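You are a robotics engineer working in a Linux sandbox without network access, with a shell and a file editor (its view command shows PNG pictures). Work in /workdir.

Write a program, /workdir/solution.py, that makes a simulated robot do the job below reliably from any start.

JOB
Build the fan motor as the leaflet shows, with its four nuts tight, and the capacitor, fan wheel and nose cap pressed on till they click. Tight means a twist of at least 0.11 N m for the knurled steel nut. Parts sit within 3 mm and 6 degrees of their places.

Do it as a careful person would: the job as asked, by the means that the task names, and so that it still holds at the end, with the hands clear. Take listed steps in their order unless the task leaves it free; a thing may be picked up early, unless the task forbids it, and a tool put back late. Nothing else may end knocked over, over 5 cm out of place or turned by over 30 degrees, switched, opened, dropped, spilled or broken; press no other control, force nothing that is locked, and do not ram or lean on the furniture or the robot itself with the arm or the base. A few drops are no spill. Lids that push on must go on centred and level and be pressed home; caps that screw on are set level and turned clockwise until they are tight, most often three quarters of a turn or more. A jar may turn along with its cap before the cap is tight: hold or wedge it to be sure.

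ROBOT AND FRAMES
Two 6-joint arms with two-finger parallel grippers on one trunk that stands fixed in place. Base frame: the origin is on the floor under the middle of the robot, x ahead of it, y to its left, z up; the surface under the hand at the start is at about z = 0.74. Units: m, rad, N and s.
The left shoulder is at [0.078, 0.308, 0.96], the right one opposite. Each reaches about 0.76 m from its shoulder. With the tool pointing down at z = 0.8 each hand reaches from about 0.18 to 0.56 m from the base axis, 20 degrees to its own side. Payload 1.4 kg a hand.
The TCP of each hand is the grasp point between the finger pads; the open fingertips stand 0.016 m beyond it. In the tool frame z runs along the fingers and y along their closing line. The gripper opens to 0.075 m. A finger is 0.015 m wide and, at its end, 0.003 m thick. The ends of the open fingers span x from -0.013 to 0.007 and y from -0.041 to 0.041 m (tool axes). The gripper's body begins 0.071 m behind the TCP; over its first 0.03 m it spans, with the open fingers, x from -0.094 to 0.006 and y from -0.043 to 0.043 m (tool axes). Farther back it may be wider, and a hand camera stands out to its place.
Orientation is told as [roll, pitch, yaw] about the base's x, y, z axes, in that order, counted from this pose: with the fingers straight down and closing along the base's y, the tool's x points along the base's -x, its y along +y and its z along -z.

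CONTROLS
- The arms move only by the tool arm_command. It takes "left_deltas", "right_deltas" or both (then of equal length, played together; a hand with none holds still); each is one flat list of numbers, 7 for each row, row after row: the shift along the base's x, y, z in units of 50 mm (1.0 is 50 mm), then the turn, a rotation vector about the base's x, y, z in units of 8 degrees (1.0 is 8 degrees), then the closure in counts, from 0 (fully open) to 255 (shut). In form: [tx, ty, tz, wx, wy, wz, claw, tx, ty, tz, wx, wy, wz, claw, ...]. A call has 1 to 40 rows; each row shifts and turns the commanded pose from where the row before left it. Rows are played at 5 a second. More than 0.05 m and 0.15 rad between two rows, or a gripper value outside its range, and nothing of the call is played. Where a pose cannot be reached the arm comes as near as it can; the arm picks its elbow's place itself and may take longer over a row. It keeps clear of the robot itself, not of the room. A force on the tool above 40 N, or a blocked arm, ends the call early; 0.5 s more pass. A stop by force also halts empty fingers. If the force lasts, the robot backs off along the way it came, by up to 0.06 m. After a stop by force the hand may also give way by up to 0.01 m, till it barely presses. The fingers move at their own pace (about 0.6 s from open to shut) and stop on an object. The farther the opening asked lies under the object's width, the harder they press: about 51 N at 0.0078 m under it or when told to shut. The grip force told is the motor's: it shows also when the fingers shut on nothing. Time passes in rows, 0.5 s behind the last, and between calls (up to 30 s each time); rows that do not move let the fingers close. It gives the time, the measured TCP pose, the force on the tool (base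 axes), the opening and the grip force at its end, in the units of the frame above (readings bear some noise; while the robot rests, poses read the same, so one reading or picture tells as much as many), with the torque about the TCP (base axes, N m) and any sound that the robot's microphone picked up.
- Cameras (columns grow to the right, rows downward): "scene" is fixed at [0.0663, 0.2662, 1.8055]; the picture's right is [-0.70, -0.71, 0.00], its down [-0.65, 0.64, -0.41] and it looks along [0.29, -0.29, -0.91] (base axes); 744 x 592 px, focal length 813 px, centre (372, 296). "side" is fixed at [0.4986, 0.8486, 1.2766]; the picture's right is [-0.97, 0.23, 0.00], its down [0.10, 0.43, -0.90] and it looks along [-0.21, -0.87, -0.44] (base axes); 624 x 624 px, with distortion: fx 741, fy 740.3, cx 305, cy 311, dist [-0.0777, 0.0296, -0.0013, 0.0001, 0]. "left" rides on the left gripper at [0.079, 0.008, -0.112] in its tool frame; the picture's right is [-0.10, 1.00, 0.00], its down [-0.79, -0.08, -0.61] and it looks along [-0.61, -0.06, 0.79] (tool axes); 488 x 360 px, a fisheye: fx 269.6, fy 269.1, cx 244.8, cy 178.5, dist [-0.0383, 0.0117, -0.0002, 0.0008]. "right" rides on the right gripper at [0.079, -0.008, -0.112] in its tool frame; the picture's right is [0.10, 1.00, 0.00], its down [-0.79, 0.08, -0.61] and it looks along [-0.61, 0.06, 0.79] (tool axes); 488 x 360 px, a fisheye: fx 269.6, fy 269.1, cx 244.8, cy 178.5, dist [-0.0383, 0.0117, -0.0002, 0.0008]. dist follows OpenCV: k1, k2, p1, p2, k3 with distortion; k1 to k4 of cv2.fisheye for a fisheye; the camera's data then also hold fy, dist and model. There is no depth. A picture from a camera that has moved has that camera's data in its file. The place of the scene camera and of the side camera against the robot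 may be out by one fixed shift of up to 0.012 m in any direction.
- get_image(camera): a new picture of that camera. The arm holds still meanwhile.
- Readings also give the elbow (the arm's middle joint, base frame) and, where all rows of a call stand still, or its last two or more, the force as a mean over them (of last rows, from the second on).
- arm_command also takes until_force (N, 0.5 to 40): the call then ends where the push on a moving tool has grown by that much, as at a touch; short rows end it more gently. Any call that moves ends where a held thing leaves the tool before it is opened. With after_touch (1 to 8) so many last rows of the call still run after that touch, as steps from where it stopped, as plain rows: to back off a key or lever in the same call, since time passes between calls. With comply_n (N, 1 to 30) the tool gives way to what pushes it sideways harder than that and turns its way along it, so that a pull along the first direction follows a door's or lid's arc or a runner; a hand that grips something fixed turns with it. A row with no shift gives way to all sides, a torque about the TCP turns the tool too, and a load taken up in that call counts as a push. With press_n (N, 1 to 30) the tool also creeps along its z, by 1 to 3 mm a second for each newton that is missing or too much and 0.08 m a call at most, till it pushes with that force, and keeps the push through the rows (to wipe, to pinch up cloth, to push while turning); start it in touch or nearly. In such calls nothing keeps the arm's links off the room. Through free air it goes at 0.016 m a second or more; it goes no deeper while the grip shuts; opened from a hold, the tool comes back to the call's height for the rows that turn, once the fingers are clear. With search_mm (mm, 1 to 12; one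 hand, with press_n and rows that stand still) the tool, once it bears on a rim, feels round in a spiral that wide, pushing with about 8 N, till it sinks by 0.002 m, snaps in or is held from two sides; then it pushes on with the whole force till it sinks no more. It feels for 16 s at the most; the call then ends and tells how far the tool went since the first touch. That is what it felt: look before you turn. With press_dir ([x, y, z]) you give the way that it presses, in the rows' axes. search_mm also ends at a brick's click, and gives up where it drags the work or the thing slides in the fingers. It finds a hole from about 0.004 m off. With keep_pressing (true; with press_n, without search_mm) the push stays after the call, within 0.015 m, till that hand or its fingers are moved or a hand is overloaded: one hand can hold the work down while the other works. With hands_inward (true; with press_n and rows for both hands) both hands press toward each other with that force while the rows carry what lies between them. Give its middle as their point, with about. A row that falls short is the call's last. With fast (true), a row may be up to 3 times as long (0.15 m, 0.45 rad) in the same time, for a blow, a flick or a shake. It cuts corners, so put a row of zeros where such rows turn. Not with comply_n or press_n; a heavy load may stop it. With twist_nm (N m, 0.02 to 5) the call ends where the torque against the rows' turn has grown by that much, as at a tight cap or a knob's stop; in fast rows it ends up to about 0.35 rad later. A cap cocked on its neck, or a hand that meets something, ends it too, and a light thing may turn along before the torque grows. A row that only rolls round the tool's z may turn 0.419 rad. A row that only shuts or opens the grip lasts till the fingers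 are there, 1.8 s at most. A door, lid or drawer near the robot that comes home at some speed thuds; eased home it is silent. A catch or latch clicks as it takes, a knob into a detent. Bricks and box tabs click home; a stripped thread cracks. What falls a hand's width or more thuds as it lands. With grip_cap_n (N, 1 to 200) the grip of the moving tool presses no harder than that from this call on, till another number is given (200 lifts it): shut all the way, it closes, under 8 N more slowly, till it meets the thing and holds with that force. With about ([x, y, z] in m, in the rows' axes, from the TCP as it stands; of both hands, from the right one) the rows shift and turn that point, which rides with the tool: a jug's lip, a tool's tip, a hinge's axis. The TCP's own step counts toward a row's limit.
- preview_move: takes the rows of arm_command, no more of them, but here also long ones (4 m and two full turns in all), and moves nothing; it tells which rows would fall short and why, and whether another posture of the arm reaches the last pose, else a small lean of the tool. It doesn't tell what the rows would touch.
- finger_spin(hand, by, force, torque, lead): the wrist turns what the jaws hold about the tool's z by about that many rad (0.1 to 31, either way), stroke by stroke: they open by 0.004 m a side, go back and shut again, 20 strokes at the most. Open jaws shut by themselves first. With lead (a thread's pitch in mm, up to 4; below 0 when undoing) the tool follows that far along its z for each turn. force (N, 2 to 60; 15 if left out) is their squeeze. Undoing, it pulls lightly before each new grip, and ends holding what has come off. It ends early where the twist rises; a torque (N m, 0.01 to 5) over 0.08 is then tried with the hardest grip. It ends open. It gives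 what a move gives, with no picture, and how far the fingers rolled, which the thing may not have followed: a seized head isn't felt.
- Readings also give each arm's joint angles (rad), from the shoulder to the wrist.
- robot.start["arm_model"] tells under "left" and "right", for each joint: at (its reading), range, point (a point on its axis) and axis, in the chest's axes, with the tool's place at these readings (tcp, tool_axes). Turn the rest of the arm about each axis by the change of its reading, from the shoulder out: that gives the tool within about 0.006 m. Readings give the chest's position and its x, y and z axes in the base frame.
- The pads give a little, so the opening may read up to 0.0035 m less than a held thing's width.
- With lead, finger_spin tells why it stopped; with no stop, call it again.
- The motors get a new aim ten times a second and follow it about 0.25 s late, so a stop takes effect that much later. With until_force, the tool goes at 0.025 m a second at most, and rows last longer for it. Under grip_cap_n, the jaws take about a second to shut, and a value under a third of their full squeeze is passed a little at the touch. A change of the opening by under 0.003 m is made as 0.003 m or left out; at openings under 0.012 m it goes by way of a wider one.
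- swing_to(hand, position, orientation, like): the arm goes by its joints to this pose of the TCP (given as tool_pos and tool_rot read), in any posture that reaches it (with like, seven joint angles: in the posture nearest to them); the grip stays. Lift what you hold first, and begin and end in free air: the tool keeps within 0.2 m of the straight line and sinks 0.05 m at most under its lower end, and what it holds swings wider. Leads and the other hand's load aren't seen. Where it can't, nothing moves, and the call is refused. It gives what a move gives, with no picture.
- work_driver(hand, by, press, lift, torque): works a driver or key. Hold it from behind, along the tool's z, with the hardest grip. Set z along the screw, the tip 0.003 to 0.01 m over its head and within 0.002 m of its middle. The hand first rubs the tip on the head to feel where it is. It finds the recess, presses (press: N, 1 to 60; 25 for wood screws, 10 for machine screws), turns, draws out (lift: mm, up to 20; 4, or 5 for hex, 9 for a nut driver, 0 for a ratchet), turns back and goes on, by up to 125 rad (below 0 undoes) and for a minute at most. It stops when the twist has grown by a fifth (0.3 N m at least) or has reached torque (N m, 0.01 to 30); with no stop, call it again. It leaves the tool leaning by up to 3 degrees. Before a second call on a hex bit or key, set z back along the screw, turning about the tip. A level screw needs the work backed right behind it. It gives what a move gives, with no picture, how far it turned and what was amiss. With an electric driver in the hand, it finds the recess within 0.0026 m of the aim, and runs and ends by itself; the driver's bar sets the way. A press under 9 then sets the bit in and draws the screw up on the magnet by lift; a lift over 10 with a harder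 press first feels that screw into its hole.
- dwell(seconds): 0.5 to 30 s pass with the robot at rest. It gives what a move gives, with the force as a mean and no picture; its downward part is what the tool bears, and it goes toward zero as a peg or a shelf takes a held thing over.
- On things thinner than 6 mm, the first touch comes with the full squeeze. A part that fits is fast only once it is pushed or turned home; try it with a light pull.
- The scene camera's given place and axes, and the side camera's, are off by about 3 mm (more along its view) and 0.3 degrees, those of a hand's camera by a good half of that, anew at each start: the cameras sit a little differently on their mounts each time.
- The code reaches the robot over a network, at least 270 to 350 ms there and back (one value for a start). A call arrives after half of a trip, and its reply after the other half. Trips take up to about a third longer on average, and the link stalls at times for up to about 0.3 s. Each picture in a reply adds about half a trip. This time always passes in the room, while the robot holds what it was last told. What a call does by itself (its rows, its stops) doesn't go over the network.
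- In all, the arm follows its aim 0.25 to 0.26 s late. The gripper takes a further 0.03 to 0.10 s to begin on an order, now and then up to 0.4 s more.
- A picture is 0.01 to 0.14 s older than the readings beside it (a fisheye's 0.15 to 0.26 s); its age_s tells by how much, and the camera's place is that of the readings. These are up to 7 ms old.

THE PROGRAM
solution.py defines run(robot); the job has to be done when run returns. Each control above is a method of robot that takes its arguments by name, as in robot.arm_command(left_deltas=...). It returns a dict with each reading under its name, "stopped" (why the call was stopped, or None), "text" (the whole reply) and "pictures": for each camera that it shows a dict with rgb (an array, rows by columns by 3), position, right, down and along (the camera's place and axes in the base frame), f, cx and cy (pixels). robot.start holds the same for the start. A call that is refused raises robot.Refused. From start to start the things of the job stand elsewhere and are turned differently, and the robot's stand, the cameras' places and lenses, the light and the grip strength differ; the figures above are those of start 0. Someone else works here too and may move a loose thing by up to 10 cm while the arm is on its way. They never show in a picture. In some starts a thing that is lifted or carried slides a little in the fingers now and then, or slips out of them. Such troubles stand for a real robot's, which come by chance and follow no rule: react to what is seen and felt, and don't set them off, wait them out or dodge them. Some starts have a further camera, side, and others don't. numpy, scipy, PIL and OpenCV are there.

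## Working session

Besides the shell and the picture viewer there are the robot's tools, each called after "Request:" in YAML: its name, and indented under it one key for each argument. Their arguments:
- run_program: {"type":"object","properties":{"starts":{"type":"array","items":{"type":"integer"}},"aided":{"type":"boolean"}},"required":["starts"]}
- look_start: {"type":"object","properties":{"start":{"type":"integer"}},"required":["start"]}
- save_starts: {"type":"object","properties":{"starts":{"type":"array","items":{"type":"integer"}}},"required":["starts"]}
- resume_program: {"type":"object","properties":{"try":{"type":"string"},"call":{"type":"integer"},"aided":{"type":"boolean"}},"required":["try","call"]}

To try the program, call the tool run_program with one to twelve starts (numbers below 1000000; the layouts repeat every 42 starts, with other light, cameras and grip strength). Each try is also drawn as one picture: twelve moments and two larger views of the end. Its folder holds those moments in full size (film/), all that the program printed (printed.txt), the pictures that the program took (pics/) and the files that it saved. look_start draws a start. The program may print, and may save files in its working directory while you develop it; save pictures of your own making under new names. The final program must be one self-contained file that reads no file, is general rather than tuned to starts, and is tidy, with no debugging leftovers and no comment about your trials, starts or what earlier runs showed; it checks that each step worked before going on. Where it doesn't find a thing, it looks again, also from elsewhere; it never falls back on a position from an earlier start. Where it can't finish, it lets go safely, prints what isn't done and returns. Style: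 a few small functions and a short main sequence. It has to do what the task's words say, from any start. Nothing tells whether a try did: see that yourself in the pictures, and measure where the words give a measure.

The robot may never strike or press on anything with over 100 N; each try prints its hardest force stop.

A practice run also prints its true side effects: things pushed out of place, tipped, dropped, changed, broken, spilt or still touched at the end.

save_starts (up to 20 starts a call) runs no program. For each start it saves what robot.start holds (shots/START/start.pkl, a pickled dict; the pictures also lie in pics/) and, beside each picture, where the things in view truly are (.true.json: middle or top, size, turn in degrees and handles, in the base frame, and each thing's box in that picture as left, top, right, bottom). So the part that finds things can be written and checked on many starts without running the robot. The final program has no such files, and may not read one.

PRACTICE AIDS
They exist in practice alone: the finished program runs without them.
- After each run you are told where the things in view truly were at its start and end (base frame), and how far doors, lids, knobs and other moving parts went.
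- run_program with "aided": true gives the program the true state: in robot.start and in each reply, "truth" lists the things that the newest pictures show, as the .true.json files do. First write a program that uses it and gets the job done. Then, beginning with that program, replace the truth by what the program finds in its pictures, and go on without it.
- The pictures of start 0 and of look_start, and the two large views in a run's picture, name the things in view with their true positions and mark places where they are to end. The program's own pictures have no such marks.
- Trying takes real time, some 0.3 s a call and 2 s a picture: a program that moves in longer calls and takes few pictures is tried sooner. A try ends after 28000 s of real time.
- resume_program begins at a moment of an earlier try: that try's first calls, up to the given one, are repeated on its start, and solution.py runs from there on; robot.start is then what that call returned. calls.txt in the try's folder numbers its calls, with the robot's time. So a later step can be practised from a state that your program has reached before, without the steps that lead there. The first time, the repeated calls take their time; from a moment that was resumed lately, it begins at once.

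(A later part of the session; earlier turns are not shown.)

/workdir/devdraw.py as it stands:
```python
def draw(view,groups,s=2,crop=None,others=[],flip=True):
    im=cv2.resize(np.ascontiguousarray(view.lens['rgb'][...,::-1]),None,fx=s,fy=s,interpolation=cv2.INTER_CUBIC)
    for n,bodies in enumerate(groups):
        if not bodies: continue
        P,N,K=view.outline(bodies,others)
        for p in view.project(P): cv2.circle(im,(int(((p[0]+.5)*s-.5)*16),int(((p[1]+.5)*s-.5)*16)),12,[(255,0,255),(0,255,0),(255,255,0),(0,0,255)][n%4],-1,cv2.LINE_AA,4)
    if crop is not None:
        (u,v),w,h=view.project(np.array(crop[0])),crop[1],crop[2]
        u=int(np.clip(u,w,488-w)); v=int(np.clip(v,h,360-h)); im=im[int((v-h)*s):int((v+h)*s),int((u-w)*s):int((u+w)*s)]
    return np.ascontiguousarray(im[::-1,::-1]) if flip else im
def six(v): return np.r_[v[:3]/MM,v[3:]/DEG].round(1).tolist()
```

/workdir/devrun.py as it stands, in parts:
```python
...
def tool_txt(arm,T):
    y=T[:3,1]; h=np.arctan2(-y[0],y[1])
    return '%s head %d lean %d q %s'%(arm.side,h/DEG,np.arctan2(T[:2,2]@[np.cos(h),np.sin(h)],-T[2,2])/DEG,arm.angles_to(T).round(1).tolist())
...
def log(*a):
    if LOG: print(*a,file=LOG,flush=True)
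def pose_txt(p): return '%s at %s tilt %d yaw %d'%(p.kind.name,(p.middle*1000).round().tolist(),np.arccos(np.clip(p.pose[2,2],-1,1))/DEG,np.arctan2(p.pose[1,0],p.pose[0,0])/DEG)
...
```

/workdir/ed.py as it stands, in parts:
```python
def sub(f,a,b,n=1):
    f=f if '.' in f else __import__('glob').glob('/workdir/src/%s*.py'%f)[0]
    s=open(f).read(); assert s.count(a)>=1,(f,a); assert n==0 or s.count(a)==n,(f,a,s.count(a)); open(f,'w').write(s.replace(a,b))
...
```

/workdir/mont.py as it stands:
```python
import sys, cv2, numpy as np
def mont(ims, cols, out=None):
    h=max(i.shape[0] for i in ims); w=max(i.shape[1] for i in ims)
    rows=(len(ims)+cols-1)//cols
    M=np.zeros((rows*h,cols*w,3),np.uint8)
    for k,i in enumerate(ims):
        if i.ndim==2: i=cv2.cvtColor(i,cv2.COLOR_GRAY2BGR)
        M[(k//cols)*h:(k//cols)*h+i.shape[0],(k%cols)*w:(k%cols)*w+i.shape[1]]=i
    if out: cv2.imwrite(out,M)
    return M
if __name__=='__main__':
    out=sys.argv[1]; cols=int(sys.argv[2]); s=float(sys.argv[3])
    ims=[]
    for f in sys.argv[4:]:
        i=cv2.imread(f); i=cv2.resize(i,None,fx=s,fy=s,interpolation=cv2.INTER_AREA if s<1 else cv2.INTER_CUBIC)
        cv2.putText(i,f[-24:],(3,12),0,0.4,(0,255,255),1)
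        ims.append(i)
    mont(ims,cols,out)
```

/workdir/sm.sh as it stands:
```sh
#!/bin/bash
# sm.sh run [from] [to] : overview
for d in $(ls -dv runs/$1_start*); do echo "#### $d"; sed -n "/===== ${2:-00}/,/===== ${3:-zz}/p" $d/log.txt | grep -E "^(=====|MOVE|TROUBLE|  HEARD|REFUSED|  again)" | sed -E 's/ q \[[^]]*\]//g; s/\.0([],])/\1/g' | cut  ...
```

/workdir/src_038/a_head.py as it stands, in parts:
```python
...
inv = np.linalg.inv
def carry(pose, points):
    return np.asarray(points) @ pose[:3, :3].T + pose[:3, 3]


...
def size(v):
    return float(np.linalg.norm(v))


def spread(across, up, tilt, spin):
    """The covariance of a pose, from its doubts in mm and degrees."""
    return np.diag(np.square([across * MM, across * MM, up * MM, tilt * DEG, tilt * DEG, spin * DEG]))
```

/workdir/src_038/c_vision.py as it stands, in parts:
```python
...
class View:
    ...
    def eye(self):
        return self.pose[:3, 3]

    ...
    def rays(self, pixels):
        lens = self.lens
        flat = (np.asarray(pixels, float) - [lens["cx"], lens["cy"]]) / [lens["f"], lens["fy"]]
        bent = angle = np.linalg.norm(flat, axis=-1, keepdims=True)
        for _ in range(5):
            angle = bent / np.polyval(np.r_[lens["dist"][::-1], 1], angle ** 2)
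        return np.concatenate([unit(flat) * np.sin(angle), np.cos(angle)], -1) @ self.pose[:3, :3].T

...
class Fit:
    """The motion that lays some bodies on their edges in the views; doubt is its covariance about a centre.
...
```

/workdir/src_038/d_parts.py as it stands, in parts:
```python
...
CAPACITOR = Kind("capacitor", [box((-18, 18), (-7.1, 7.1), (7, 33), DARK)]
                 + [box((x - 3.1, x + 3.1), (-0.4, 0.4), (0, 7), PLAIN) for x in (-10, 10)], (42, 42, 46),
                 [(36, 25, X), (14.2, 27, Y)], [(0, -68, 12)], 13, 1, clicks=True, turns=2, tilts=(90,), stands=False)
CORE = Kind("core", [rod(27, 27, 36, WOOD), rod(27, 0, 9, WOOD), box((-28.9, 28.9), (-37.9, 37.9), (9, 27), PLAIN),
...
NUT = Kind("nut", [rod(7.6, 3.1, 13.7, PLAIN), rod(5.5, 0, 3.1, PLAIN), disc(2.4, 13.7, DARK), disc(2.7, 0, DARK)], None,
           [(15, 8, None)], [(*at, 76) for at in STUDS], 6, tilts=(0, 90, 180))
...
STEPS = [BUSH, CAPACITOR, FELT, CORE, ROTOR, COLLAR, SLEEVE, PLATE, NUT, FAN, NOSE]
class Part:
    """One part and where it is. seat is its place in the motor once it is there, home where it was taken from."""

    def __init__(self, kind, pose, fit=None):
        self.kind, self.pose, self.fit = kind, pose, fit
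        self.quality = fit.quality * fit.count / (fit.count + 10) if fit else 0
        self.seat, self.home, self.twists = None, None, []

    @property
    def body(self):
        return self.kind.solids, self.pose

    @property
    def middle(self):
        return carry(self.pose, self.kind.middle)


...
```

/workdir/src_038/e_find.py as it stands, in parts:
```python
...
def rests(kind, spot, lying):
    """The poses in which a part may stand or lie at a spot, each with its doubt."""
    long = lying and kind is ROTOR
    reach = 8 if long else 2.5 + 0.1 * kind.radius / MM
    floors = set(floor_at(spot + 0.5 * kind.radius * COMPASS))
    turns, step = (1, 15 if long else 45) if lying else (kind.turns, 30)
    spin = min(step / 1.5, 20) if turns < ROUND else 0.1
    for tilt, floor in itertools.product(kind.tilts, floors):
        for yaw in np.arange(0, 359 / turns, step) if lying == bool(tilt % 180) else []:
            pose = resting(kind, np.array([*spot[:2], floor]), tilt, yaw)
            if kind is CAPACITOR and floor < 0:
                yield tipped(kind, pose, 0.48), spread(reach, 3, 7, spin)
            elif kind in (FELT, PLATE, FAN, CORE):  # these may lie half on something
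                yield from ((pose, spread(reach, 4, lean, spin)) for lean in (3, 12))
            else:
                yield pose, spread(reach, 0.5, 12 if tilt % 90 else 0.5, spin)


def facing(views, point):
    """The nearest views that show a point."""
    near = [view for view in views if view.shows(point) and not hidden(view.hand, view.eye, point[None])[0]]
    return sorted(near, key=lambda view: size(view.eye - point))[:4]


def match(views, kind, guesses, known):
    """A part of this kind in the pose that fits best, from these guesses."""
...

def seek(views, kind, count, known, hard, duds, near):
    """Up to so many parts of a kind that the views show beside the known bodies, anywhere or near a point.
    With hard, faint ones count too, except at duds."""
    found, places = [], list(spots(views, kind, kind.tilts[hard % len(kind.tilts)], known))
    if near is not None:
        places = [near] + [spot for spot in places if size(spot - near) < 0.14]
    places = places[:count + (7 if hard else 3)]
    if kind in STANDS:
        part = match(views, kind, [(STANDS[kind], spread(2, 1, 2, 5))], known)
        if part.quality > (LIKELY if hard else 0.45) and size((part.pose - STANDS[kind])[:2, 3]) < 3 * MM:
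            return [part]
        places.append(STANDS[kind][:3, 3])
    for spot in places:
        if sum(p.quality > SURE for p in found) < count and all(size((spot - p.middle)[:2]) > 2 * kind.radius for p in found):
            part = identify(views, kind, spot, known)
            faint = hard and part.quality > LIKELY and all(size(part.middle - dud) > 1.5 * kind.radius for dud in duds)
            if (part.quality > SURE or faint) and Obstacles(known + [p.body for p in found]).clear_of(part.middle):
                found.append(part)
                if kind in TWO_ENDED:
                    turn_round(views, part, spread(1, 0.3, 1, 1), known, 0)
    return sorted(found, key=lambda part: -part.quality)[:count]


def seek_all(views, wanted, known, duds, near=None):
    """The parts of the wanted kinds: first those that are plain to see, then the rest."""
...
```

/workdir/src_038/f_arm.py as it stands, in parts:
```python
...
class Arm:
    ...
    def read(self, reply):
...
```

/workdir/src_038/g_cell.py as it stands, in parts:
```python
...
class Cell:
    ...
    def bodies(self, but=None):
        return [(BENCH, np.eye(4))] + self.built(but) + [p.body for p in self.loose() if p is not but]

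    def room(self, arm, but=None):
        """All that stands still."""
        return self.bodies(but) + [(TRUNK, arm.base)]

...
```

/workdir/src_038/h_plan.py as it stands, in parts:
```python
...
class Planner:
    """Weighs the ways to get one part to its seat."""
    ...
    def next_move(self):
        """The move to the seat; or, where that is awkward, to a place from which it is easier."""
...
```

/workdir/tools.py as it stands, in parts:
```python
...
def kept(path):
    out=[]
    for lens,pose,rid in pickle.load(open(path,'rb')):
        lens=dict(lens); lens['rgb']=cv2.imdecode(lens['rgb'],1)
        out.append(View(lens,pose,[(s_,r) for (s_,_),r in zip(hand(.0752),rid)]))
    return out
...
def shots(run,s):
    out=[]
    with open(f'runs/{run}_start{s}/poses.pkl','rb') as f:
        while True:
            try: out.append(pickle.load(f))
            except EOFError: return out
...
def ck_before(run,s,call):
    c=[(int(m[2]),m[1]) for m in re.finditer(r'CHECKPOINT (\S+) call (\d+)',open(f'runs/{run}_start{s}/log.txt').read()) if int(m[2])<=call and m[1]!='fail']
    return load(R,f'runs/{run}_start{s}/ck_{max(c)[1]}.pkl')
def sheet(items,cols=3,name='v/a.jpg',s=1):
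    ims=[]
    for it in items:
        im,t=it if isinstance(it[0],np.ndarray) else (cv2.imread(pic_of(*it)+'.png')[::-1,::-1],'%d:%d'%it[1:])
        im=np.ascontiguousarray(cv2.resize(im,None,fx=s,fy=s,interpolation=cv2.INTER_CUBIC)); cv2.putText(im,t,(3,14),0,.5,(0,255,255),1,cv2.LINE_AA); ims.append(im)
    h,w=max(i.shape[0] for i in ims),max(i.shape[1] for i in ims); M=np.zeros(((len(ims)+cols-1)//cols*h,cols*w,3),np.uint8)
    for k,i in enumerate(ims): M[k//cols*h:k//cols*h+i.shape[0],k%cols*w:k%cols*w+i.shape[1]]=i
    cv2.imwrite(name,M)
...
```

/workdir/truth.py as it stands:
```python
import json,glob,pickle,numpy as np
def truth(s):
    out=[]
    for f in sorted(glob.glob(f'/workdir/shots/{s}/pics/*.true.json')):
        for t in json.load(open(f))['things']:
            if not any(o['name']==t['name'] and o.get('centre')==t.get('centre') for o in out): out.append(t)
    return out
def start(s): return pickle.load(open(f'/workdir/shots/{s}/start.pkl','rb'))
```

```bash
cd /workdir && grep -h -B3 "left the tool\|slipped from" runs/03[3-8]_*/log.txt | cut -c1-170 | grep -v "look q" | head -120; echo; for d in runs/03[5-8]_*; do sed -n '/===== 02/,/===== 03/p' $d/log.txt | grep "seated\|^MOVE" | head -2 | sed -E 's/.*-> ([a-z]+ head -?[0-9]+ lean -?[0-9]+).*/\1/' | tr '\n' ' '; echo $d; done | grep seated | cut -c1-150
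```

```text
  refit felt ring q 0.72 n 101 [-0.1, -0.1, 0.0, -0.0, 0.0, -0.1]
   settle [-0.2, -0.3, 0.4] lead [-0.   0.1  0.1 -0.3  0.3  0.4]
TROUBLE the left arm stopped in row 1 (left hand): the held thing left the tool; the commanded pose is now the measured one call 96
--
  refit felt ring q 0.55 n 104 [0.2, 0.3, 0.0, -0.0, -0.0, -0.1]
   settle [-0.4, -0.3, -0.2] lead [-0.2  0.2 -0.1 -0.1  0.2  0.1]
TROUBLE the left arm stopped in row 1 (left hand): the held thing left the tool; the commanded pose is now the measured one call 213
--
    ~~~~~~~~~^^^^^^^^^^^^^^^^^^^^^^^^^^^^^^^^^^^^^^^^^^^^^^^^^^^^^^^^^^^^^^^^^^^^^^
  File "solution.py", line 743, in play
    raise Trouble("the %s arm %s" % (self.side, stop))
<run_path>.Trouble: the left arm stopped in row 1 (left hand): the held thing left the tool; the commanded pose is now the measured one
--
   settle [0.1, -1.2, 0.9] lead [ 0.  -0.1  0.5 -0.5 -0.3 -0.2]
  stroke 18 lift -0.07 Mz 0.13 [3.0, -2.5, -0.0] [7.8 2.3 2.8] gap 13.7 
  stroke 19 lift -0.07 Mz 0.18 [2.7, -1.5, -0.5] [7.  2.3 4.6] gap 13.7 
TROUBLE the right arm stopped in row 12 (right hand): the held thing left the tool; the commanded pose is now the measured one call 681
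--
   settle [0.2, -0.3, -0.6] lead [ 0.   0.1 -0.  -0.1 -0.3 -0.2]
  stroke 9 lift 0.42 Mz 0.08 [2.0, -1.2, -0.0] [2.3 0.3 4.9] gap 13.5 
  stroke 10 lift 0.42 Mz 0.04 [4.5, -3.3, -0.7] [7.4 2.4 4.1] gap 13.1 
TROUBLE the right arm stopped in row 13 (right hand): the held thing left the tool; the commanded pose is now the measured one call 722
--
  watch firm 0.61 n 382 [0.0, -0.0, 0.0, -0.1, -0.3, 0.0] slid 0.62 [0.3, -0.2, -0.1, -0.2, -0.4, 0.3]
   cross ends [20. 20.] margin 2.0 top 0.196
  HEARD thud call 137
TROUBLE the left arm stopped in row 18 (left hand): the held thing left the tool; the commanded pose is now the measured one call 138
--
  watch firm 0.61 n 278 [-0.1, 0.0, -0.1, -0.2, 0.4, -0.1] slid 0.62 [-0.4, -0.1, 0.1, -0.4, 0.8, -0.3]
   cross ends [20. 12.] margin 1.9 top 0.201
TROUBLE the right arm stopped in row 6 (right hand): the held thing left the tool; the commanded pose is now the measured one call 363
--
   settle [0.0, 0.1, -0.6] lead [-0.   0.1  0.2 -0.3  0.2 -0.4]
  stroke 18 lift -1.44 Mz 0.17 [0.1, -1.3, 0.2] [6.5 1.1 4.4] gap 13.0 
  stroke 19 lift -1.44 Mz 0.18 [0.3, -1.4, -0.1] [4.4 0.8 4.9] gap 13.2 
TROUBLE the right arm stopped in row 8 (right hand): the held thing left the tool; the commanded pose is now the measured one call 588
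--
TROUBLE a nut does not go on its stud call 450
CHECKPOINT trouble450 call 450 t 981.3 real 2371 cpu 196
   cross ends [17.4 20. ] margin 2.0 top 0.170
TROUBLE the right arm stopped in row 32 (right hand): the held thing left the tool; the commanded pose is now the measured one call 455
--
  refit felt ring q 0.53 n 93 [-0.1, 0.2, -0.7, 0.4, 0.7, 0.1]
  hold off plan [-0.9, -0.1, 0.9, 0.0, -0.8, -0.1]
TROUBLE the right arm stopped in row 2 (right hand): the held thing left the tool; the commanded pose is now the measured one call 132
--
  refit felt ring q 0.56 n 92 [-0.1, -0.4, -1.0, -0.3, 0.3, 0.1]
  hold off plan [-0.2, -0.2, 1.5, 0.1, 0.4, -0.2]
TROUBLE the left arm stopped in row 1 (left hand): the held thing left the tool; the commanded pose is now the measured one call 131
--
  sink to 1.0 [-0.4, -0.6, 1.0, -0.0, 0.1, 0.1] [-0.1  0.4  1.4]
  press 3 [-1.3, -0.2, -1.4, -0.1, 0.0, -0.2] [-0.8 -0.3  2.7] False
  press 6 [-1.4, -1.8, -3.3, -0.2, 0.2, -0.3] [ 0.  -0.2  2.2] False
TROUBLE the right arm stopped in row 1 (right hand): the held thing left the tool; the commanded pose is now the measured one call 195
--
   motor q 0.58 n 514 [0.2, -0.0, -0.0, -0.0, 0.0, -0.1] [0.2, 0.1, -0.0, 0.0, 0.0, 0.1]
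  watch firm 0.61 n 89 [0.1, 0.1, 0.0, -0.0, -0.0, -0.0] slid 0.57 [0.3, -0.1, -0.5, -2.3, -2.3, -0.6]
TROUBLE the right arm stopped in row 5 (right hand): the held thing left the tool; the commanded pose is now the measured one call 102

right head 134 lean -25   seated q 0.65 n 82 lift 0.5 [0.2, 0.1, 0.5, 0.0, 0.2, -0.0] [0.61] runs/035_start156
right head -45 lean -25   seated q 0.68 n 87 lift 0.8 [-0.6, 0.0, 0.8, -0.1, -0.4, 0.0] [0.65] runs/035_start175
right head -44 lean -25   seated q 0.69 n 85 lift 0.5 [-0.8, 0.2, 0.5, -0.1, -0.4, -0.0] [0.69] runs/035_start186
right head 134 lean -24   seated q 0.67 n 88 lift 1.3 [0.1, -0.3, 1.3, 0.2, 0.3, 0.0] [0.65] runs/035_start204
right head -44 lean -25   seated q 0.67 n 85 lift 1.0 [-0.4, 0.2, 1.0, -0.2, -0.3, 0.0] [0.65] runs/035_start226
right head 135 lean -25   seated q 0.66 n 84 lift 1.1 [-0.0, -0.1, 1.1, 0.1, 0.1, 0.0] [0.62] runs/035_start292
right head -45 lean -21   seated q 0.68 n 88 lift -0.1 [-0.7, 0.3, -0.1, -0.2, -0.6, 0.0] [0.66] runs/035_start337
left head -44 lean 39   seated q 0.69 n 57 lift -0.4 [-0.0, -0.0, -0.4, -0.1, -0.8, -0.0] [0.22] runs/035_start403
left head -45 lean 38   seated q 0.65 n 57 lift 0.1 [-0.0, -0.1, 0.1, -0.2, -0.2, 0.0] [0.24] runs/035_start451
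left head 44 lean -24   seated q 0.67 n 87 lift 1.8 [0.1, 0.2, 1.8, 0.1, -0.1, -0.0] [0.65] runs/035_start630
left head -45 lean 39   seated q 0.73 n 59 lift -0.2 [-0.4, -0.3, -0.2, -0.4, -0.4, -0.0] [0.28] runs/037_start59
right head 135 lean -24   seated q 0.74 n 86 lift 1.8 [-0.0, -0.1, 1.8, 0.1, 0.3, -0.1] [0.71] runs/037_start62
left head -44 lean 39   seated q 0.72 n 63 lift -0.5 [-0.2, -0.1, -0.5, 0.2, -0.3, -0.0] [0.29] runs/037_start63
right head 135 lean -24   seated q 0.70 n 88 lift 1.5 [0.0, 0.0, 1.5, 0.0, 0.1, 0.0] [0.65] runs/037_start64
right head 134 lean -23   seated q 0.69 n 87 lift 1.0 [-0.0, 0.0, 1.0, 0.0, 0.2, -0.0] [0.64] runs/037_start65
left head -44 lean 39   seated q 0.76 n 61 lift 0.2 [0.2, 0.1, 0.2, 0.2, -0.3, 0.1] [0.32] runs/037_start69
left head -45 lean 38   seated q 0.73 n 60 lift -0.6 [-0.1, 0.0, -0.6, -0.3, 0.0, 0.0] [0.3] runs/037_start71
left head 45 lean -25   seated q 0.66 n 83 lift 0.7 [-0.3, -0.2, 0.7, 0.1, -0.1, -0.0] [0.63] runs/037_start75
right head 134 lean -25   seated q 0.67 n 85 lift 1.2 [0.5, 0.0, 1.2, 0.1, 0.3, -0.0] [0.66] runs/037_start79
left head -44 lean 39   seated q 0.77 n 60 lift -0.3 [-0.2, -0.1, -0.3, -0.4, -0.5, 0.1] [0.33] runs/037_start81
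right head 134 lean -25   seated q 0.70 n 82 lift 1.6 [0.1, -0.0, 1.6, 0.1, 0.2, -0.0] [0.68] runs/038_start102
left head -45 lean 39   seated q 0.72 n 60 lift -0.5 [-0.1, -0.0, -0.5, -0.3, -0.3, 0.0] [0.33] runs/038_start103
left head -44 lean 39   seated q 0.77 n 60 lift -0.1 [-0.2, -0.1, -0.1, 0.1, -0.3, -0.0] [0.32] runs/038_start109
right head 135 lean -24   seated q 0.70 n 87 lift 1.0 [-0.0, -0.0, 1.0, 0.2, 0.3, -0.0] [0.67] runs/038_start112
right head 135 lean -25   seated q 0.79 n 78 lift 3.6 [0.9, -0.1, 3.6, 0.1, 0.5, 0.0] [0.84] runs/038_start114
right head 135 lean -24   seated q 0.69 n 88 lift 1.2 [0.1, -0.7, 1.2, 0.3, 0.2, -0.0] [0.68] runs/038_start116
left head -45 lean 39   seated q 0.74 n 62 lift -0.2 [0.2, 0.2, -0.2, -0.2, -0.5, -0.1] [0.29] runs/038_start119
right head 134 lean -29   seated q 0.70 n 76 lift 1.1 [0.2, 0.0, 1.1, -0.0, 0.1, -0.0] [0.69] runs/038_start120
right head 134 lean -25   seated q 0.70 n 83 lift 1.2 [0.3, -0.1, 1.2, 0.1, 0.2, 0.0] [0.67] runs/038_start91
```

View /workdir/runs/038_start114/s_02ring.jpg

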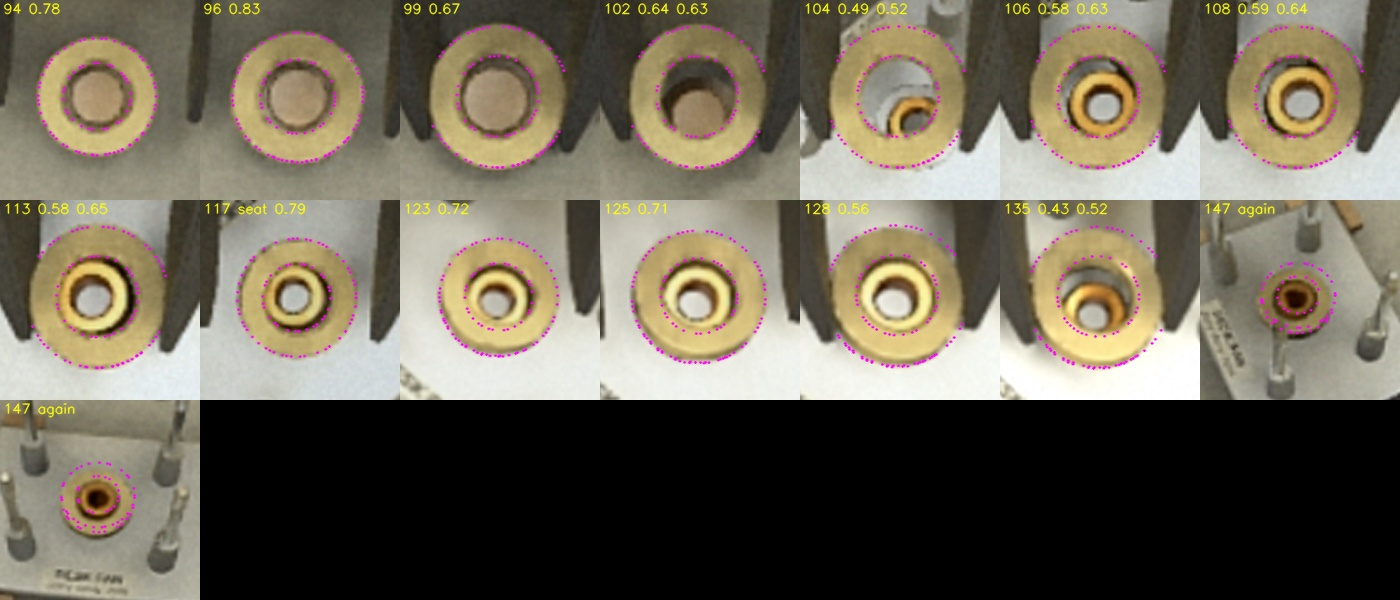

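```bash
cd /workdir && grep -B14 -A22 "does not come up" runs/038_start112/log.txt | grep -v "look q\|CHECKP" | cut -c1-200; echo ......; grep -B12 -A12 "does not get there" runs/038_start112/log.txt | grep -v "look q\|CHECKP" | cut -c1-200;  echo ......; grep -B6 -A28 "left the tool" runs/038_start99/log.txt | grep -v "look q\|CHECKP" | cut -c1-200; for d in runs/038_*; do echo $d $(grep CHECKP $d/log.txt | tail -1); done
```

```text
MOVE mat 11.6 core at [74.0, 234.0, 18.0] tilt 0 yaw 20 left head 5 lean 30 q [-0.4, 1.1, -0.7, 0.7, 0.3, -0.3] -> left head -60 lean 30 q [-0.7, 0.7, 0.1, 0.3, -0.1, 0.4] core at [-130.0, 80.0, 18.0]
   cross ends [ 6.5 20. ] margin 2.0 top 0.251
   cross ends [20.  16.8] margin 2.0 top 0.248
  refit core q 0.76 n 310 [1.0, 0.2, 0.1, 0.0, -0.3, 0.1]
  other   own 0.73
   settle [-0.3, -0.2, -0.5] lead [ 0.1  0.2  0.1 -0.3  0.1 -0.1]
  refit core q 0.73 n 335 [0.2, 0.2, 0.1, -0.0, -0.1, -0.4]
   settle [-0.1, -0.2, -0.5] lead [ 0.1  0.2  0.2 -0.3  0.1 -0.1]
  gap 52.2 force 50.0
  refit core q 0.76 n 316 [-0.1, -0.0, 0.7, 0.1, -0.2, -0.3]
  hold off plan [0.0, 0.0, -0.3, 0.1, -0.2, 0.5]
TROUBLE the core does not come up call 164
   cross ends [11.7 15.8] margin 2.0 top 0.076
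  watch firm 0.77 n 279 [-0.0, 0.0, 0.0, 0.1, -0.0, -0.0] slid 0.77 [-0.0, 0.0, 0.0, 0.1, -0.0, 0.0]
   settle [0.2, -0.1, 0.1] lead [-0.  -0.2 -0.3 -2.   0.3 -0. ]
   cross ends [13.1 20. ] margin 2.0 top 0.180
   cross ends [20. 20.] margin 2.0 top 0.180
  again core at [75.0, 234.0, 17.0] tilt 0 yaw 20 q 0.76
MOVE mat 12.5 core at [75.0, 234.0, 17.0] tilt 0 yaw 20 left head -24 lean 30 q [-0.3, 1.1, -0.7, 0.6, -0.0, 0.2] -> left head -60 lean 30 q [-0.7, 0.7, 0.1, 0.3, -0.1, 0.4] core at [-130.0, 80.0, 18.
   cross ends [20.  16.4] margin 2.0 top 0.181
  refit core q 0.75 n 365 [0.4, -0.0, 0.3, -0.1, -0.1, -0.1]
  other   own 0.73
   settle [0.0, 0.1, -0.7] lead [ 0.   0.1  0.2 -0.6  0.2  0.1]
  refit core q 0.73 n 383 [0.2, 0.0, 0.1, -0.1, -0.0, -0.1]
   settle [-0.3, 0.4, 0.1] lead [ 0.1  0.4 -0.1 -0.2 -0.   0.2]
  gap 52.2 force 50.0
  refit core q 0.73 n 373 [-0.3, 0.1, 0.1, -0.1, -0.2, 0.0]
......
  watch firm 0.74 n 320 [-0.0, 0.0, -0.0, 0.1, -0.0, -0.0] slid 0.74 [-0.0, 0.1, -0.1, 0.1, -0.0, 0.0]
   motor q 0.58 n 594 [-0.1, -0.1, -0.0, 0.0, -0.0, 0.2] [-0.3, 0.3, -0.0, 0.0, 0.0, 0.6]
  seated q 0.79 n 324 lift 0.1 [-0.3, -0.0, 0.1, 0.3, -0.1, -0.1] [0.78, 0.22, 0.24, 0.16, 0.17, 0.18, 0.19]
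===== 04rotor
MOVE seat 5.2 rotor at [-24.0, 244.0, 34.0] tilt 0 yaw 0 right head 45 lean 40 q [0.8, 1.0, -0.7, 0.5, 0.0, 0.0] -> right head 30 lean 40 q [0.3, 0.5, 0.2, 0.1, 0.1, -0.1] 
   cross ends [9.  9.8] margin 2.0 top 0.166
  refit rotor q 0.63 n 135 [-0.2, 1.8, 0.1, 0.0, 0.1, 0.4]
  other   own 0.59
   settle [0.7, 1.8, 4.6] lead [ 0.1  0.1 -0.3 -0.2 -0.   0.2]
TROUBLE the arm does not get there call 244
   cross ends [ 5.6 20. ] margin 1.8 top 0.250
   cross ends [20. 20.] margin 2.0 top 0.251
   cross ends [20. 20.] margin 2.0 top 0.180
  again rotor at [-24.0, 244.0, 34.0] tilt 0 yaw 0 q 0.69
MOVE seat 7.3 rotor at [-24.0, 244.0, 34.0] tilt 0 yaw 0 right head 59 lean 40 q [0.7, 1.1, -0.7, 0.5, 0.2, -0.2] -> right head 30 lean 39 q [0.3, 0.5, 0.1, 0.2, 0.1, -0.1] 
   cross ends [20. 20.] margin 2.0 top 0.250
   cross ends [20.   9.4] margin 2.0 top 0.250
  refit rotor q 0.71 n 141 [0.0, 1.0, -0.1, 0.1, -0.0, 0.2]
......
  watch firm 0.57 n 91 [0.0, -0.1, -0.1, 0.0, 0.0, 0.0] slid 0.61 [-0.1, 0.1, -1.6, 3.1, 3.1, 0.1]
   cross ends [20.   7.7] margin 2.0 top 0.165
   motor q 0.58 n 514 [0.2, -0.0, -0.0, -0.0, 0.0, -0.1] [0.2, 0.1, -0.0, 0.0, 0.0, 0.1]
  watch firm 0.61 n 89 [0.1, 0.1, 0.0, -0.0, -0.0, -0.0] slid 0.57 [0.3, -0.1, -0.5, -2.3, -2.3, -0.6]
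TROUBLE the right arm stopped in row 5 (right hand): the held thing left the tool; the commanded pose is now the measured one call 102
   cross ends [20. 20.] margin 0.0 top 0.229
  watch firm 0.58 n 91 [0.0, -0.0, -0.1, 0.1, 0.1, 0.0] slid 0.60 [-0.1, 0.1, -1.6, 2.5, 2.5, -0.1]
   settle [0.7, -0.9, -0.2] lead [ 0.   0.4 -0.3  0.2 -0.2  0.1]
   cross ends [20. 20.] margin 2.0 top 0.248
   cross ends [20. 20.] margin 2.0 top 0.248
   cross ends [20. 20.] margin 2.0 top 0.180
  again felt ring at [-9.0, 140.0, 10.0] tilt 1 yaw 0 q 0.66
MOVE seat 14.1 felt ring at [-9.0, 140.0, 10.0] tilt 1 yaw 0 left head -29 lean 40 q [-0.6, 0.7, 0.3, -0.2, 0.1, -0.0] -> left head -44 lean 38 q [-0.8, 1.0, -0.3, 0.2, 0.0, 0.0] 
   cross ends [20.  16.7] margin 1.9 top 0.182
  refit felt ring q 0.75 n 91 [1.3, -0.1, 0.0, 0.0, 0.1, 0.4]
  other   own 0.68
   settle [0.4, -0.0, -1.0] lead [ 0.1  0.2  0.2 -0.6  0.1 -0.2]
  refit felt ring q 0.71 n 93 [0.5, -0.6, 0.0, 0.0, -0.0, -0.2]
   settle [-0.7, -1.0, -0.2] lead [ 0.   0.2  0.2 -0.6  0.  -0.2]
  gap 28.1 force 7.0
  refit felt ring q 0.50 n 78 [0.5, -0.4, 1.8, -0.1, -0.2, 0.0]
  hold off plan [-1.4, -0.1, -0.9, 0.1, -0.2, 0.1]
  watch firm 0.58 n 79 [0.0, 0.0, 0.0, 0.3, 0.3, 0.0] slid 0.60 [0.0, -0.0, -0.1, 0.6, 1.0, -0.2]
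   cross ends [20.  14.8] margin 1.8 top 0.165
runs/038_start102 CHECKPOINT 16cap call 731 t 1863.3 real 3679 cpu 629
runs/038_start103 CHECKPOINT 16cap call 765 t 1619.6 real 2932 cpu 300
runs/038_start109 CHECKPOINT fail call 966 t 2117.1 real 4111 cpu 365
runs/038_start112 CHECKPOINT fail call 1008 t 2245.6 real 4144 cpu 432
runs/038_start114 CHECKPOINT fail call 1194 t 4070.7 real 5401 cpu 1501
runs/038_start115 CHECKPOINT 16cap call 826 t 1854.3 real 3197 cpu 355
runs/038_start116 CHECKPOINT 16cap call 756 t 1831.3 real 3421 cpu 490
runs/038_start119 CHECKPOINT fail call 997 t 2259.6 real 4461 cpu 438
runs/038_start120 CHECKPOINT 16cap call 948 t 2244.2 real 3795 cpu 512
runs/038_start124 CHECKPOINT fail call 813 t 2462.4 real 5481 cpu 2348
runs/038_start91 CHECKPOINT 16cap call 951 t 2339.3 real 4455 cpu 650
runs/038_start99 CHECKPOINT 16cap call 934 t 2120.3 real 3885 cpu 472
```

```bash
cd /workdir && cat > t90.py <<'E'
import glob,re,collections,numpy as np
D=collections.defaultdict(list)
for f in sorted(glob.glob('runs/03[5-8]_*/log.txt')):
    k=None
    for l in open(f):
        if l.startswith('====='): k=re.sub(r'\d','',l.split()[1])
        m=re.match(r'  seated q ([\d.]+) n (\d+) lift (-?[\d.]+)',l)
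        if m and k!='nut': D[k].append((float(m[1]),int(m[2]),float(m[3]),f[5:-8]))
for k,v in D.items():
    q=np.array([x[:3] for x in v]); print(k,len(v),'q',np.percentile(q[:,0],[0,10,50,100]).round(2),'n',np.percentile(q[:,1],[0,50]),'lift',np.percentile(q[:,2],[0,10,50,90,100]).round(1),[x for x in v if x[2]>2.0 or x[0]<.25])
E
python3 t90.py; W=150 bash sm.sh 038 11 15 | grep -v "HEARD" | cut -c1-150 | awk '/####/{print;next} /MOVE (mat|hand)|TROUBLE|again/{print}' | grep -v "left its jig"
```

```text
bush 34 q [0.41 0.51 0.58 0.76] n [16. 20.] lift [-1.  -0.6 -0.3  0.   0.1] []
capacitor 31 q [0.58 0.64 0.85 0.91] n [34. 36.] lift [-0.6 -0.4 -0.1  0.4  0.7] []
ring 32 q [0.65 0.66 0.7  0.79] n [57. 82.] lift [-0.6 -0.5  0.6  1.6  3.6] [(0.79, 78, 3.6, '038_start114')]
core 40 q [0.54 0.61 0.76 0.82] n [268.  325.5] lift [-0.4 -0.2  0.1  0.3  0.3] []
rotor 31 q [0.55 0.59 0.69 0.79] n [71. 79.] lift [-0.8 -0.4 -0.2  0.2  0.4] []
sleeve 121 q [0.08 0.25 0.52 0.75] n [ 9. 27.] lift [-1.  -0.5  0.1  0.9  3.4] [(0.54, 27, 3.4, '035_start156'), (0.57, 28, 2.1, '035_start156'), (0.16, 25, -0.3, '035_start156'), (0.19, 34, -0.0, '035_start156'), (0.18, 24, 0.1, '035_start175'), (0.57, 28, 2.7, '035_start186'), (0.08, 33, 0.3, '035_start186'), (0.19, 24, -0.1, '035_start226'), (0.57, 27, 2.2, '035_start337'), (0.16, 33, 0.6, '035_start337'), (0.13, 27, -0.3, '035_start403'), (0.12, 34, 1.2, '035_start451'), (0.16, 34, 0.7, '035_start451'), (0.14, 31, 1.2, '035_start451'), (0.23, 22, -0.0, '037_start75'), (0.68, 29, 2.8, '037_start75'), (0.21, 27, -0.6, '038_start116')]
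plate 30 q [0.37 0.42 0.6  0.7 ] n [251.  269.5] lift [-0.3 -0.2  0.   0.7  1.2] []
wheel 20 q [0.52 0.54 0.62 0.71] n [248. 275.] lift [-0.1  0.1  0.3  0.5  0.6] []
cap 16 q [0.66 0.68 0.76 0.84] n [42. 44.] lift [0.2 0.4 0.7 1.  1.2] []
collar 30 q [0.24 0.3  0.42 0.58] n [15. 18.] lift [-1.9 -0.7  0.4  0.8  1.3] [(0.24, 19, -0.3, '035_start175')]
#### runs/038_start91
MOVE mat 19.3 nut at [-221, -197, -3] tilt 0 yaw 0 right head 0 lean -30 -> right head 60 lean -29 nut at [-150, -0, 8] tilt 0 yaw 60
  again nut at [-150, -2, 8] tilt 0 yaw 0 q 0.57
TROUBLE the nut lies in another way call 507
MOVE mat 34.4 nut at [-149, -1, 5] tilt 179 yaw 0 right head 74 lean -35 -> right head 90 lean 34 nut at [-90, 140, 9] tilt 110 yaw 5
  again nut at [-91, 139, 8] tilt 90 yaw 179 q 0.42
MOVE mat 18.3 nut at [-91, 139, 8] tilt 90 yaw 179 left head -90 lean 35 -> left head 29 lean -35 nut at [-90, 140, 10] tilt 20 yaw -60
  again nut at [-88, 142, 8] tilt 0 yaw 0 q 0.67
#### runs/038_start99
MOVE mat 16.7 nut at [-211, -389, -3] tilt 90 yaw -87 right head 2 lean 35 -> right head -30 lean -35 nut at [-150, -160, 10] tilt 20 yaw -120
  again nut at [-146, -162, 8] tilt 0 yaw 0 q 0.66
#### runs/038_start102
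MOVE mat 26.4 nut at [-133, -424, -4] tilt 90 yaw -1 right head -91 lean 20 -> right head 90 lean 20 nut at [-150, -80, 8] tilt 90 yaw 180
  again nut at [-150, -80, 7] tilt 90 yaw 173 q 0.44
MOVE mat 18.2 nut at [-150, -80, 7] tilt 90 yaw 173 left head -96 lean 35 -> left head 29 lean -35 nut at [-90, 140, 10] tilt 19 yaw -60
  again nut at [-88, 142, 8] tilt 0 yaw 0 q 0.63
TROUBLE the nut is not where it was call 569
  again nut at [-115, 79, 8] tilt 0 yaw 0 q 0.60
#### runs/038_start103
MOVE mat 12.5 nut at [-135, -393, 8] tilt 0 yaw 0 right head -45 lean 20 -> right head 29 lean 19 nut at [-150, -160, 8] tilt 0 yaw 74
  again nut at [-149, -160, 8] tilt 0 yaw 0 q 0.61
MOVE mat 24.2 nut at [-207, -257, -4] tilt 89 yaw -89 right head 0 lean 15 -> right head 44 lean 15 nut at [-150, -160, 8] tilt 90 yaw -45
  again nut at [-149, -159, 8] tilt 89 yaw -48 q 0.44
MOVE mat 16.8 nut at [-149, -159, 8] tilt 89 yaw -48 right head 41 lean 35 -> right head -45 lean -34 nut at [-150, -160, 10] tilt 19 yaw -134
  again nut at [-148, -162, 8] tilt 0 yaw 0 q 0.66
#### runs/038_start109
MOVE mat 14.0 nut at [-149, -393, 8] tilt 0 yaw 0 right head -44 lean 20 -> right head 45 lean 20 nut at [-90, 140, 8] tilt 0 yaw 90
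  again nut at [-88, 142, 8] tilt 0 yaw 0 q 0.60
MOVE mat 21.7 nut at [-71, -424, -4] tilt 89 yaw -2 right head -92 lean -15 -> right head 45 lean 54 nut at [-150, -80, 10] tilt 19 yaw 134
  again nut at [-155, -83, 8] tilt 0 yaw 0 q 0.65
#### runs/038_start112
#### runs/038_start114
#### runs/038_start115
MOVE mat 24.8 nut at [-215, -302, -3] tilt 90 yaw -85 right head 4 lean 15 -> right head 0 lean 14 nut at [-150, -160, 8] tilt 90 yaw -90
  again nut at [-150, -161, 8] tilt 89 yaw -90 q 0.50
MOVE mat 16.4 nut at [-150, -161, 8] tilt 89 yaw -90 right head 0 lean 35 -> right head -45 lean -34 nut at [-150, -160, 10] tilt 20 yaw -134
  again nut at [-148, -162, 8] tilt 0 yaw 0 q 0.64
MOVE mat 24.6 nut at [-205, 35, -4] tilt 89 yaw -89 left head 0 lean 25 -> left head -165 lean -44 nut at [-150, -0, 10] tilt 20 yaw 104
  again nut at [-154, -2, 8] tilt 0 yaw 0 q 0.62
#### runs/038_start116
MOVE mat 26.4 nut at [-205, -388, -3] tilt 89 yaw 91 right head 1 lean 20 -> right head 90 lean 19 nut at [-150, 80, 8] tilt 90 yaw 180
TROUBLE the nut lies in another way call 459
MOVE mat 24.3 nut at [-207, -388, -3] tilt 90 yaw -94 right head -4 lean 35 -> right head -30 lean -35 nut at [-150, -160, 10] tilt 20 yaw -119
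  again nut at [-149, -161, 8] tilt 0 yaw 0 q 0.69
MOVE mat 22.7 nut at [-93, -422, -4] tilt 90 yaw 5 right head -84 lean -15 -> right head 29 lean 55 nut at [-90, 140, 10] tilt 20 yaw 120
  again nut at [-94, 138, 8] tilt 0 yaw 0 q 0.64
#### runs/038_start119
MOVE mat 26.0 nut at [-217, -349, -3] tilt 89 yaw -85 right head 4 lean -15 -> right head 44 lean -14 nut at [-150, -160, 8] tilt 90 yaw -45
  again nut at [-149, -160, 8] tilt 89 yaw 140 q 0.45
MOVE mat 19.1 nut at [-149, -160, 8] tilt 89 yaw 140 right head 50 lean -30 -> right head 45 lean 39 nut at [-150, -80, 10] tilt 20 yaw 135
TROUBLE the nut lies in another way call 502
MOVE mat 16.9 nut at [-149, -159, 8] tilt 90 yaw 141 right head 51 lean 35 -> right head -45 lean -35 nut at [-150, -160, 10] tilt 20 yaw 44
  again nut at [-148, -163, 8] tilt 0 yaw 0 q 0.64
#### runs/038_start120
MOVE mat 16.5 nut at [-98, -435, -3] tilt 0 yaw 0 right head -44 lean 20 -> right head 44 lean 19 nut at [-90, 140, 8] tilt 0 yaw 90
  again nut at [-90, 140, 8] tilt 0 yaw 0 q 0.70
MOVE mat 32.7 nut at [-221, 68, -6] tilt 179 yaw 0 right head 75 lean 40 -> right head -45 lean -29 nut at [-150, -160, 9] tilt 109 yaw -129
  again nut at [-146, -160, 8] tilt 90 yaw -132 q 0.44
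TROUBLE the nut lies in another way call 629
MOVE mat 33.9 nut at [-193, -435, -6] tilt 179 yaw 0 right head -104 lean 35 -> right head 90 lean -35 nut at [-150, -80, 9] tilt 110 yaw -174
  again nut at [-148, -79, 8] tilt 89 yaw -1 q 0.48
MOVE mat 17.8 nut at [-148, -79, 8] tilt 89 yaw -1 right head 88 lean 35 -> right head -74 lean -34 nut at [-110, -220, 10] tilt 19 yaw -165
  again nut at [-109, -223, 8] tilt 0 yaw 0 q 0.68
MOVE mat 17.5 nut at [-146, -160, 8] tilt 90 yaw -132 right head -42 lean 35 -> right head -60 lean -35 nut at [-150, -160, 10] tilt 20 yaw -150
  again nut at [-148, -163, 8] tilt 0 yaw 0 q 0.68
#### runs/038_start124
```

```bash
cd /workdir && sed -n 80,140p tools.py; cat dev.py | head -30; cat ed.py; cat > t91.py <<'E'
exec(open('dev.py').read())
out=[]
for run,s in (('038',116),('037',75),('035',186),('035',451),('035',156)):
    for r in shots(run,s):
        if r[4]=='sleeve' and r[1].startswith('seat'): out.append((run,s,r[0]))
sheet(out[:20],5)
E
python3 t91.py
```

```text
        while True:
            try: out.append(pickle.load(f))
            except EOFError: return out
def shot(run,s,call,k=-1):
    n,text,pose,rid,name,pp,motor=[x for x in shots(run,s) if x[0]==call][k]
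    return View(pic(pic_of(run,s,call)),pose,[(s_,r) for (s_,_),r in zip(hand(.0752),rid)]),Part(KINDS[name],pp),motor
def ck_before(run,s,call):
    c=[(int(m[2]),m[1]) for m in re.finditer(r'CHECKPOINT (\S+) call (\d+)',open(f'runs/{run}_start{s}/log.txt').read()) if int(m[2])<=call and m[1]!='fail']
    return load(R,f'runs/{run}_start{s}/ck_{max(c)[1]}.pkl')
def sheet(items,cols=3,name='v/a.jpg',s=1):
    ims=[]
    for it in items:
        im,t=it if isinstance(it[0],np.ndarray) else (cv2.imread(pic_of(*it)+'.png')[::-1,::-1],'%d:%d'%it[1:])
        im=np.ascontiguousarray(cv2.resize(im,None,fx=s,fy=s,interpolation=cv2.INTER_CUBIC)); cv2.putText(im,t,(3,14),0,.5,(0,255,255),1,cv2.LINE_AA); ims.append(im)
    h,w=max(i.shape[0] for i in ims),max(i.shape[1] for i in ims); M=np.zeros(((len(ims)+cols-1)//cols*h,cols*w,3),np.uint8)
    for k,i in enumerate(ims): M[k//cols*h:k//cols*h+i.shape[0],k%cols*w:k%cols*w+i.shape[1]]=i
    cv2.imwrite(name,M)
def closeups(run,s,lo,hi,r=45,sc=3.3,cols=5,name='v/a.jpg',both=False,step=1):
    items=[]
    for k,x in enumerate([x for x in shots(run,s) if lo<=x[0]<=hi][::step]):
        n,text,pose,rid,nm,pp,motor=x; v=View(pic(pic_of(run,s,n)),pose,[(s_,r_) for (s_,_),r_ in zip(hand(.0752),rid)]); p=Part(KINDS[nm],pp)
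        if both: items.append((draw(v,[],sc,(p.middle,r,r)),'%d'%n))
        items.append((draw(v,[[p.body]],sc,(p.middle,r,r)),'%d %s'%(n,text)))
    sheet(items,cols,name)
CASES+=[('035',s) for s in (156,175,186,204,226,292,337,403,451,630)]
dev=True
import glob, pickle, sys, time
from mont import mont
for f in sorted(glob.glob('/workdir/src/*.py')): exec(compile(open(f).read(),f,'exec'),globals())
exec(open('/workdir/devdraw.py').read())
from truth import *
import warnings; warnings.simplefilter('ignore')
SURVEYS=[30,45,48,49,57,58,60,61,67,70,73,78,83]
def survey(s):
    f=glob.glob(f'runs/00[89]_start{s}/survey.pkl')[0]
    out,arms=pickle.load(open(f,'rb'))
    return [View(p,pose,[(s_,r) for (s_,_),r in zip(hand(.0752),rid)]) for p,pose,rid in out],arms
def bench_of(s):
    f=[t for t in truth(s%42) if 'felt' in t['name']][0]['centre']; return np.array([f[0]+.01,f[1]-.14,.751])
def nearest(vs,p,n):
    c=[(size(p-v.eye),k) for k,v in enumerate(vs) if v.shows(p[None])[0] and not hidden(v.hand,v.eye,p[None])[0]]
    return [vs[k] for _,k in sorted(c)[:n]]
NAMES={'bush':BUSH,'felt':FELT,'core':CORE,'rotor':ROTOR,'collar':COLLAR,'sleeve':SLEEVE,'plate':PLATE,'nut':NUT,'capac':CAPACITOR,'fan':FAN}
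def true_parts(s):
    return [([k for n,k in NAMES.items() if n in t['name']][0],np.array(t['centre'])-bench_of(s),t['tilt'],t['yaw']) for t in truth(s%42)]
exec(open('/workdir/devrun.py').read())
exec(open('/workdir/tools.py').read())
def sub(f,a,b,n=1):
    f=f if '.' in f else __import__('glob').glob('/workdir/src/%s*.py'%f)[0]
    s=open(f).read(); assert s.count(a)>=1,(f,a); assert n==0 or s.count(a)==n,(f,a,s.count(a)); open(f,'w').write(s.replace(a,b))
def between(f,a,b,new):
    f=f if '.' in f else __import__('glob').glob('/workdir/src/%s*.py'%f)[0]
    s=open(f).read(); i=s.index(a); j=s.index(b,i) if b else len(s); open(f,'w').write(s[:i]+new+s[j:])
```

```bash
cd /workdir && cat > e1.py <<'E'
from ed import *
# capacitor may stand on its head
sub('d_parts','turns=2, tilts=(90,), stands=False)','turns=2, tilts=(90, 180), stands=False)')
sub('e_find','if kind is CAPACITOR and floor < 0:','if kind is CAPACITOR and lying and floor < 0:')
sub('d_parts','''    """One part and where it is. seat is its place in the motor once it is there, home where it was taken from."""''',
'''    """One part and where it is. home is where it was taken from, bound the place in the motor that it was
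    brought to, and seat that place once it is in it."""''')
sub('d_parts','self.seat, self.home, self.twists = None, None, []','self.home, self.bound, self.seat, self.twists = None, None, None, []')
sub('e_find','''def seek(views,''','''def over_seat(views, kind, seat, known):
    """The fit of a part in its seat or straight above it, its height there, and whether that is more than a fit errs."""
    lifts = np.arange(0.0025 * (kind is NUT), kind.depth, 0.006)
    fits = [Fit(views, [(kind.solids, pose)], spread(0.3, 2, 1, 1), carry(pose, kind.middle), known, 100)
            for pose in (raised(seat, lift) for lift in lifts)]
    k = np.argmax([max(1.3 * fits[0].quality, 0.45)] + [fit.quality for fit in fits[1:]])
    lift = lifts[k] + fits[k].step[2]
    return fits[k], lift, lift > (0.003 if fits[k].count > 150 else 0.0055) and fits[k].quality > 0.45


def seek(views,''')
E
python3 e1.py; cat > t92.py <<'E'
exec(open('dev.py').read())
import time
# 1: capacitor upside down
for f in ('views_75.pkl','views_101.pkl'):
    vs=kept('runs/038_start124/'+f); cell=ck_before('038',124,75)
    cell.parts=[p for p in cell.parts if p.kind is not CAPACITOR]; t=time.time()
    F=seek_all(vs,[CAPACITOR],cell.room(cell.arms[0]),[],np.array([-.11,-.04,.01]) if '75' in f else None)
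    print([(pose_txt(p),round(p.quality,2)) for p in F],time.time()-t)
cell.parts+=F; part=F[0]; t=time.time(); m=Planner(cell,part,CAPACITOR.seats[0]).next_move()
print(m.way,m.cost,tool_txt(m.arm,part.pose@inv(m.hold)),tool_txt(m.arm,m.goal@inv(m.hold)),pose_txt(Part(CAPACITOR,m.goal)),time.time()-t)
# 2: seats, empty or filled, in far views
for run in ('035','037','038'):
  for d in sorted(glob.glob(f'runs/{run}_start*')):
    s=int(d.split('start')[1])
    for f in sorted(glob.glob(d+'/views_*.pkl'),key=lambda x:int(re.findall(r'(\d+)\.pkl',x)[0]))[:7]:
        n=int(re.findall(r'(\d+)\.pkl',f)[0]); vs=kept(f)
        vs=[v for v in vs if size(carry(v.pose,Z*0)[:2]+v.rays([244,150])[:2]*v.eye[2]/-v.rays([244,150])[2])<.13]
        vs=facing(vs,Z*.05)[:2]
        if len(vs)<2: continue
        try: cell=ck_before(run,s,n)
        except ValueError: continue
        have=[p for p in cell.parts if p.seat is not None]; txt=''
        for p in have[-1:]:
            fit,lift,st=over_seat(vs,p.kind,cell.motor@p.seat,cell.bodies(but=p)); txt+=' IN %s %.2f n%d %.1f'%(p.kind.name,fit.quality,fit.count,lift*1000)
        steps=[(k,x) for k in STEPS for x in k.seats]
        for k,x in steps[len(have):len(have)+1]:
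            fit,lift,st=over_seat(vs,k,cell.motor@x,cell.bodies()); txt+=' | OUT %s %.2f n%d %.1f'%(k.name,fit.quality,fit.count,lift*1000)
        print(run,s,n,txt)
E
timeout 500 python3 t92.py 2>&1 | grep -v "OUT bronze" | tail -70
```

```text
[('capacitor at [-113.0, -37.0, 13.0] tilt 179 yaw 45', 0.71)] 0.49181342124938965
[('capacitor at [-113.0, -37.0, 13.0] tilt 179 yaw 44', 0.67)] 1.019171953201294
mat 25.18155175706995 right head -45 lean 35 q [0.8, 0.4, 0.7, 0.4, -0.6, 1.5] right head -45 lean -34 q [-0.1, 0.9, 0.2, 1.0, 0.4, 0.6] capacitor at [-110.0, -120.0, 11.0] tilt 110 yaw 45 25.868855237960815
035 186 304  IN rotor 0.57 n87 -1.1 | OUT sleeve 0.54 n27 0.7
035 204 148  IN bronze bush 0.63 n24 1.4 | OUT felt ring 0.56 n37 -0.9
035 292 129  IN bronze bush 0.80 n29 -0.3 | OUT capacitor 0.11 n33 1.4
035 292 258  IN bronze bush 0.00 n0 0.0 | OUT rotor 0.21 n75 1.5
035 451 82  IN bronze bush 0.75 n31 -0.4 | OUT capacitor 0.26 n20 -0.9
037 59 78  IN bronze bush 0.83 n29 -0.5 | OUT capacitor 0.09 n24 -0.1
037 59 709  IN rotor 0.58 n56 -0.1 | OUT nut 0.34 n16 1.4
037 65 76  IN bronze bush 0.75 n29 -0.5 | OUT capacitor 0.15 n32 -0.9
037 65 578  IN rotor 0.26 n62 0.4 | OUT nut 0.13 n64 2.9
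037 66 147  IN bronze bush 0.82 n18 0.0 | OUT felt ring 0.54 n62 -5.1
037 81 897  IN rotor 0.44 n30 -1.1 | OUT nut 0.16 n63 2.9
037 81 951  IN rotor 0.50 n46 -0.6 | OUT nut 0.16 n67 1.2
038 112 431  IN sleeve 0.00 n0 0.0 | OUT sleeve 0.18 n31 1.7
038 114 147  IN capacitor 0.86 n41 -0.5 | OUT felt ring 0.78 n103 -1.8
038 115 77  IN bronze bush 0.88 n31 0.4 | OUT capacitor 0.20 n19 -1.2
038 120 76  IN bronze bush 0.92 n25 -0.4 | OUT capacitor 0.00 n0 0.0
038 120 89  IN bronze bush 0.91 n25 -0.5 | OUT capacitor 0.68 n7 13.7
038 120 576  IN nut 0.70 n38 3.6 | OUT nut 0.65 n30 3.2
038 124 75  IN bronze bush 0.89 n31 0.1 | OUT capacitor 0.07 n38 1.4
038 124 101  IN bronze bush 0.86 n29 0.1 | OUT capacitor 0.16 n39 0.8
038 124 204  IN bronze bush 0.84 n33 -0.4 | OUT capacitor 0.32 n39 -2.7
038 124 230  IN bronze bush 0.87 n29 -0.1 | OUT capacitor 0.39 n34 1.6
038 99 118  IN capacitor 0.59 n31 -0.7 | OUT felt ring 0.56 n64 -5.4
```

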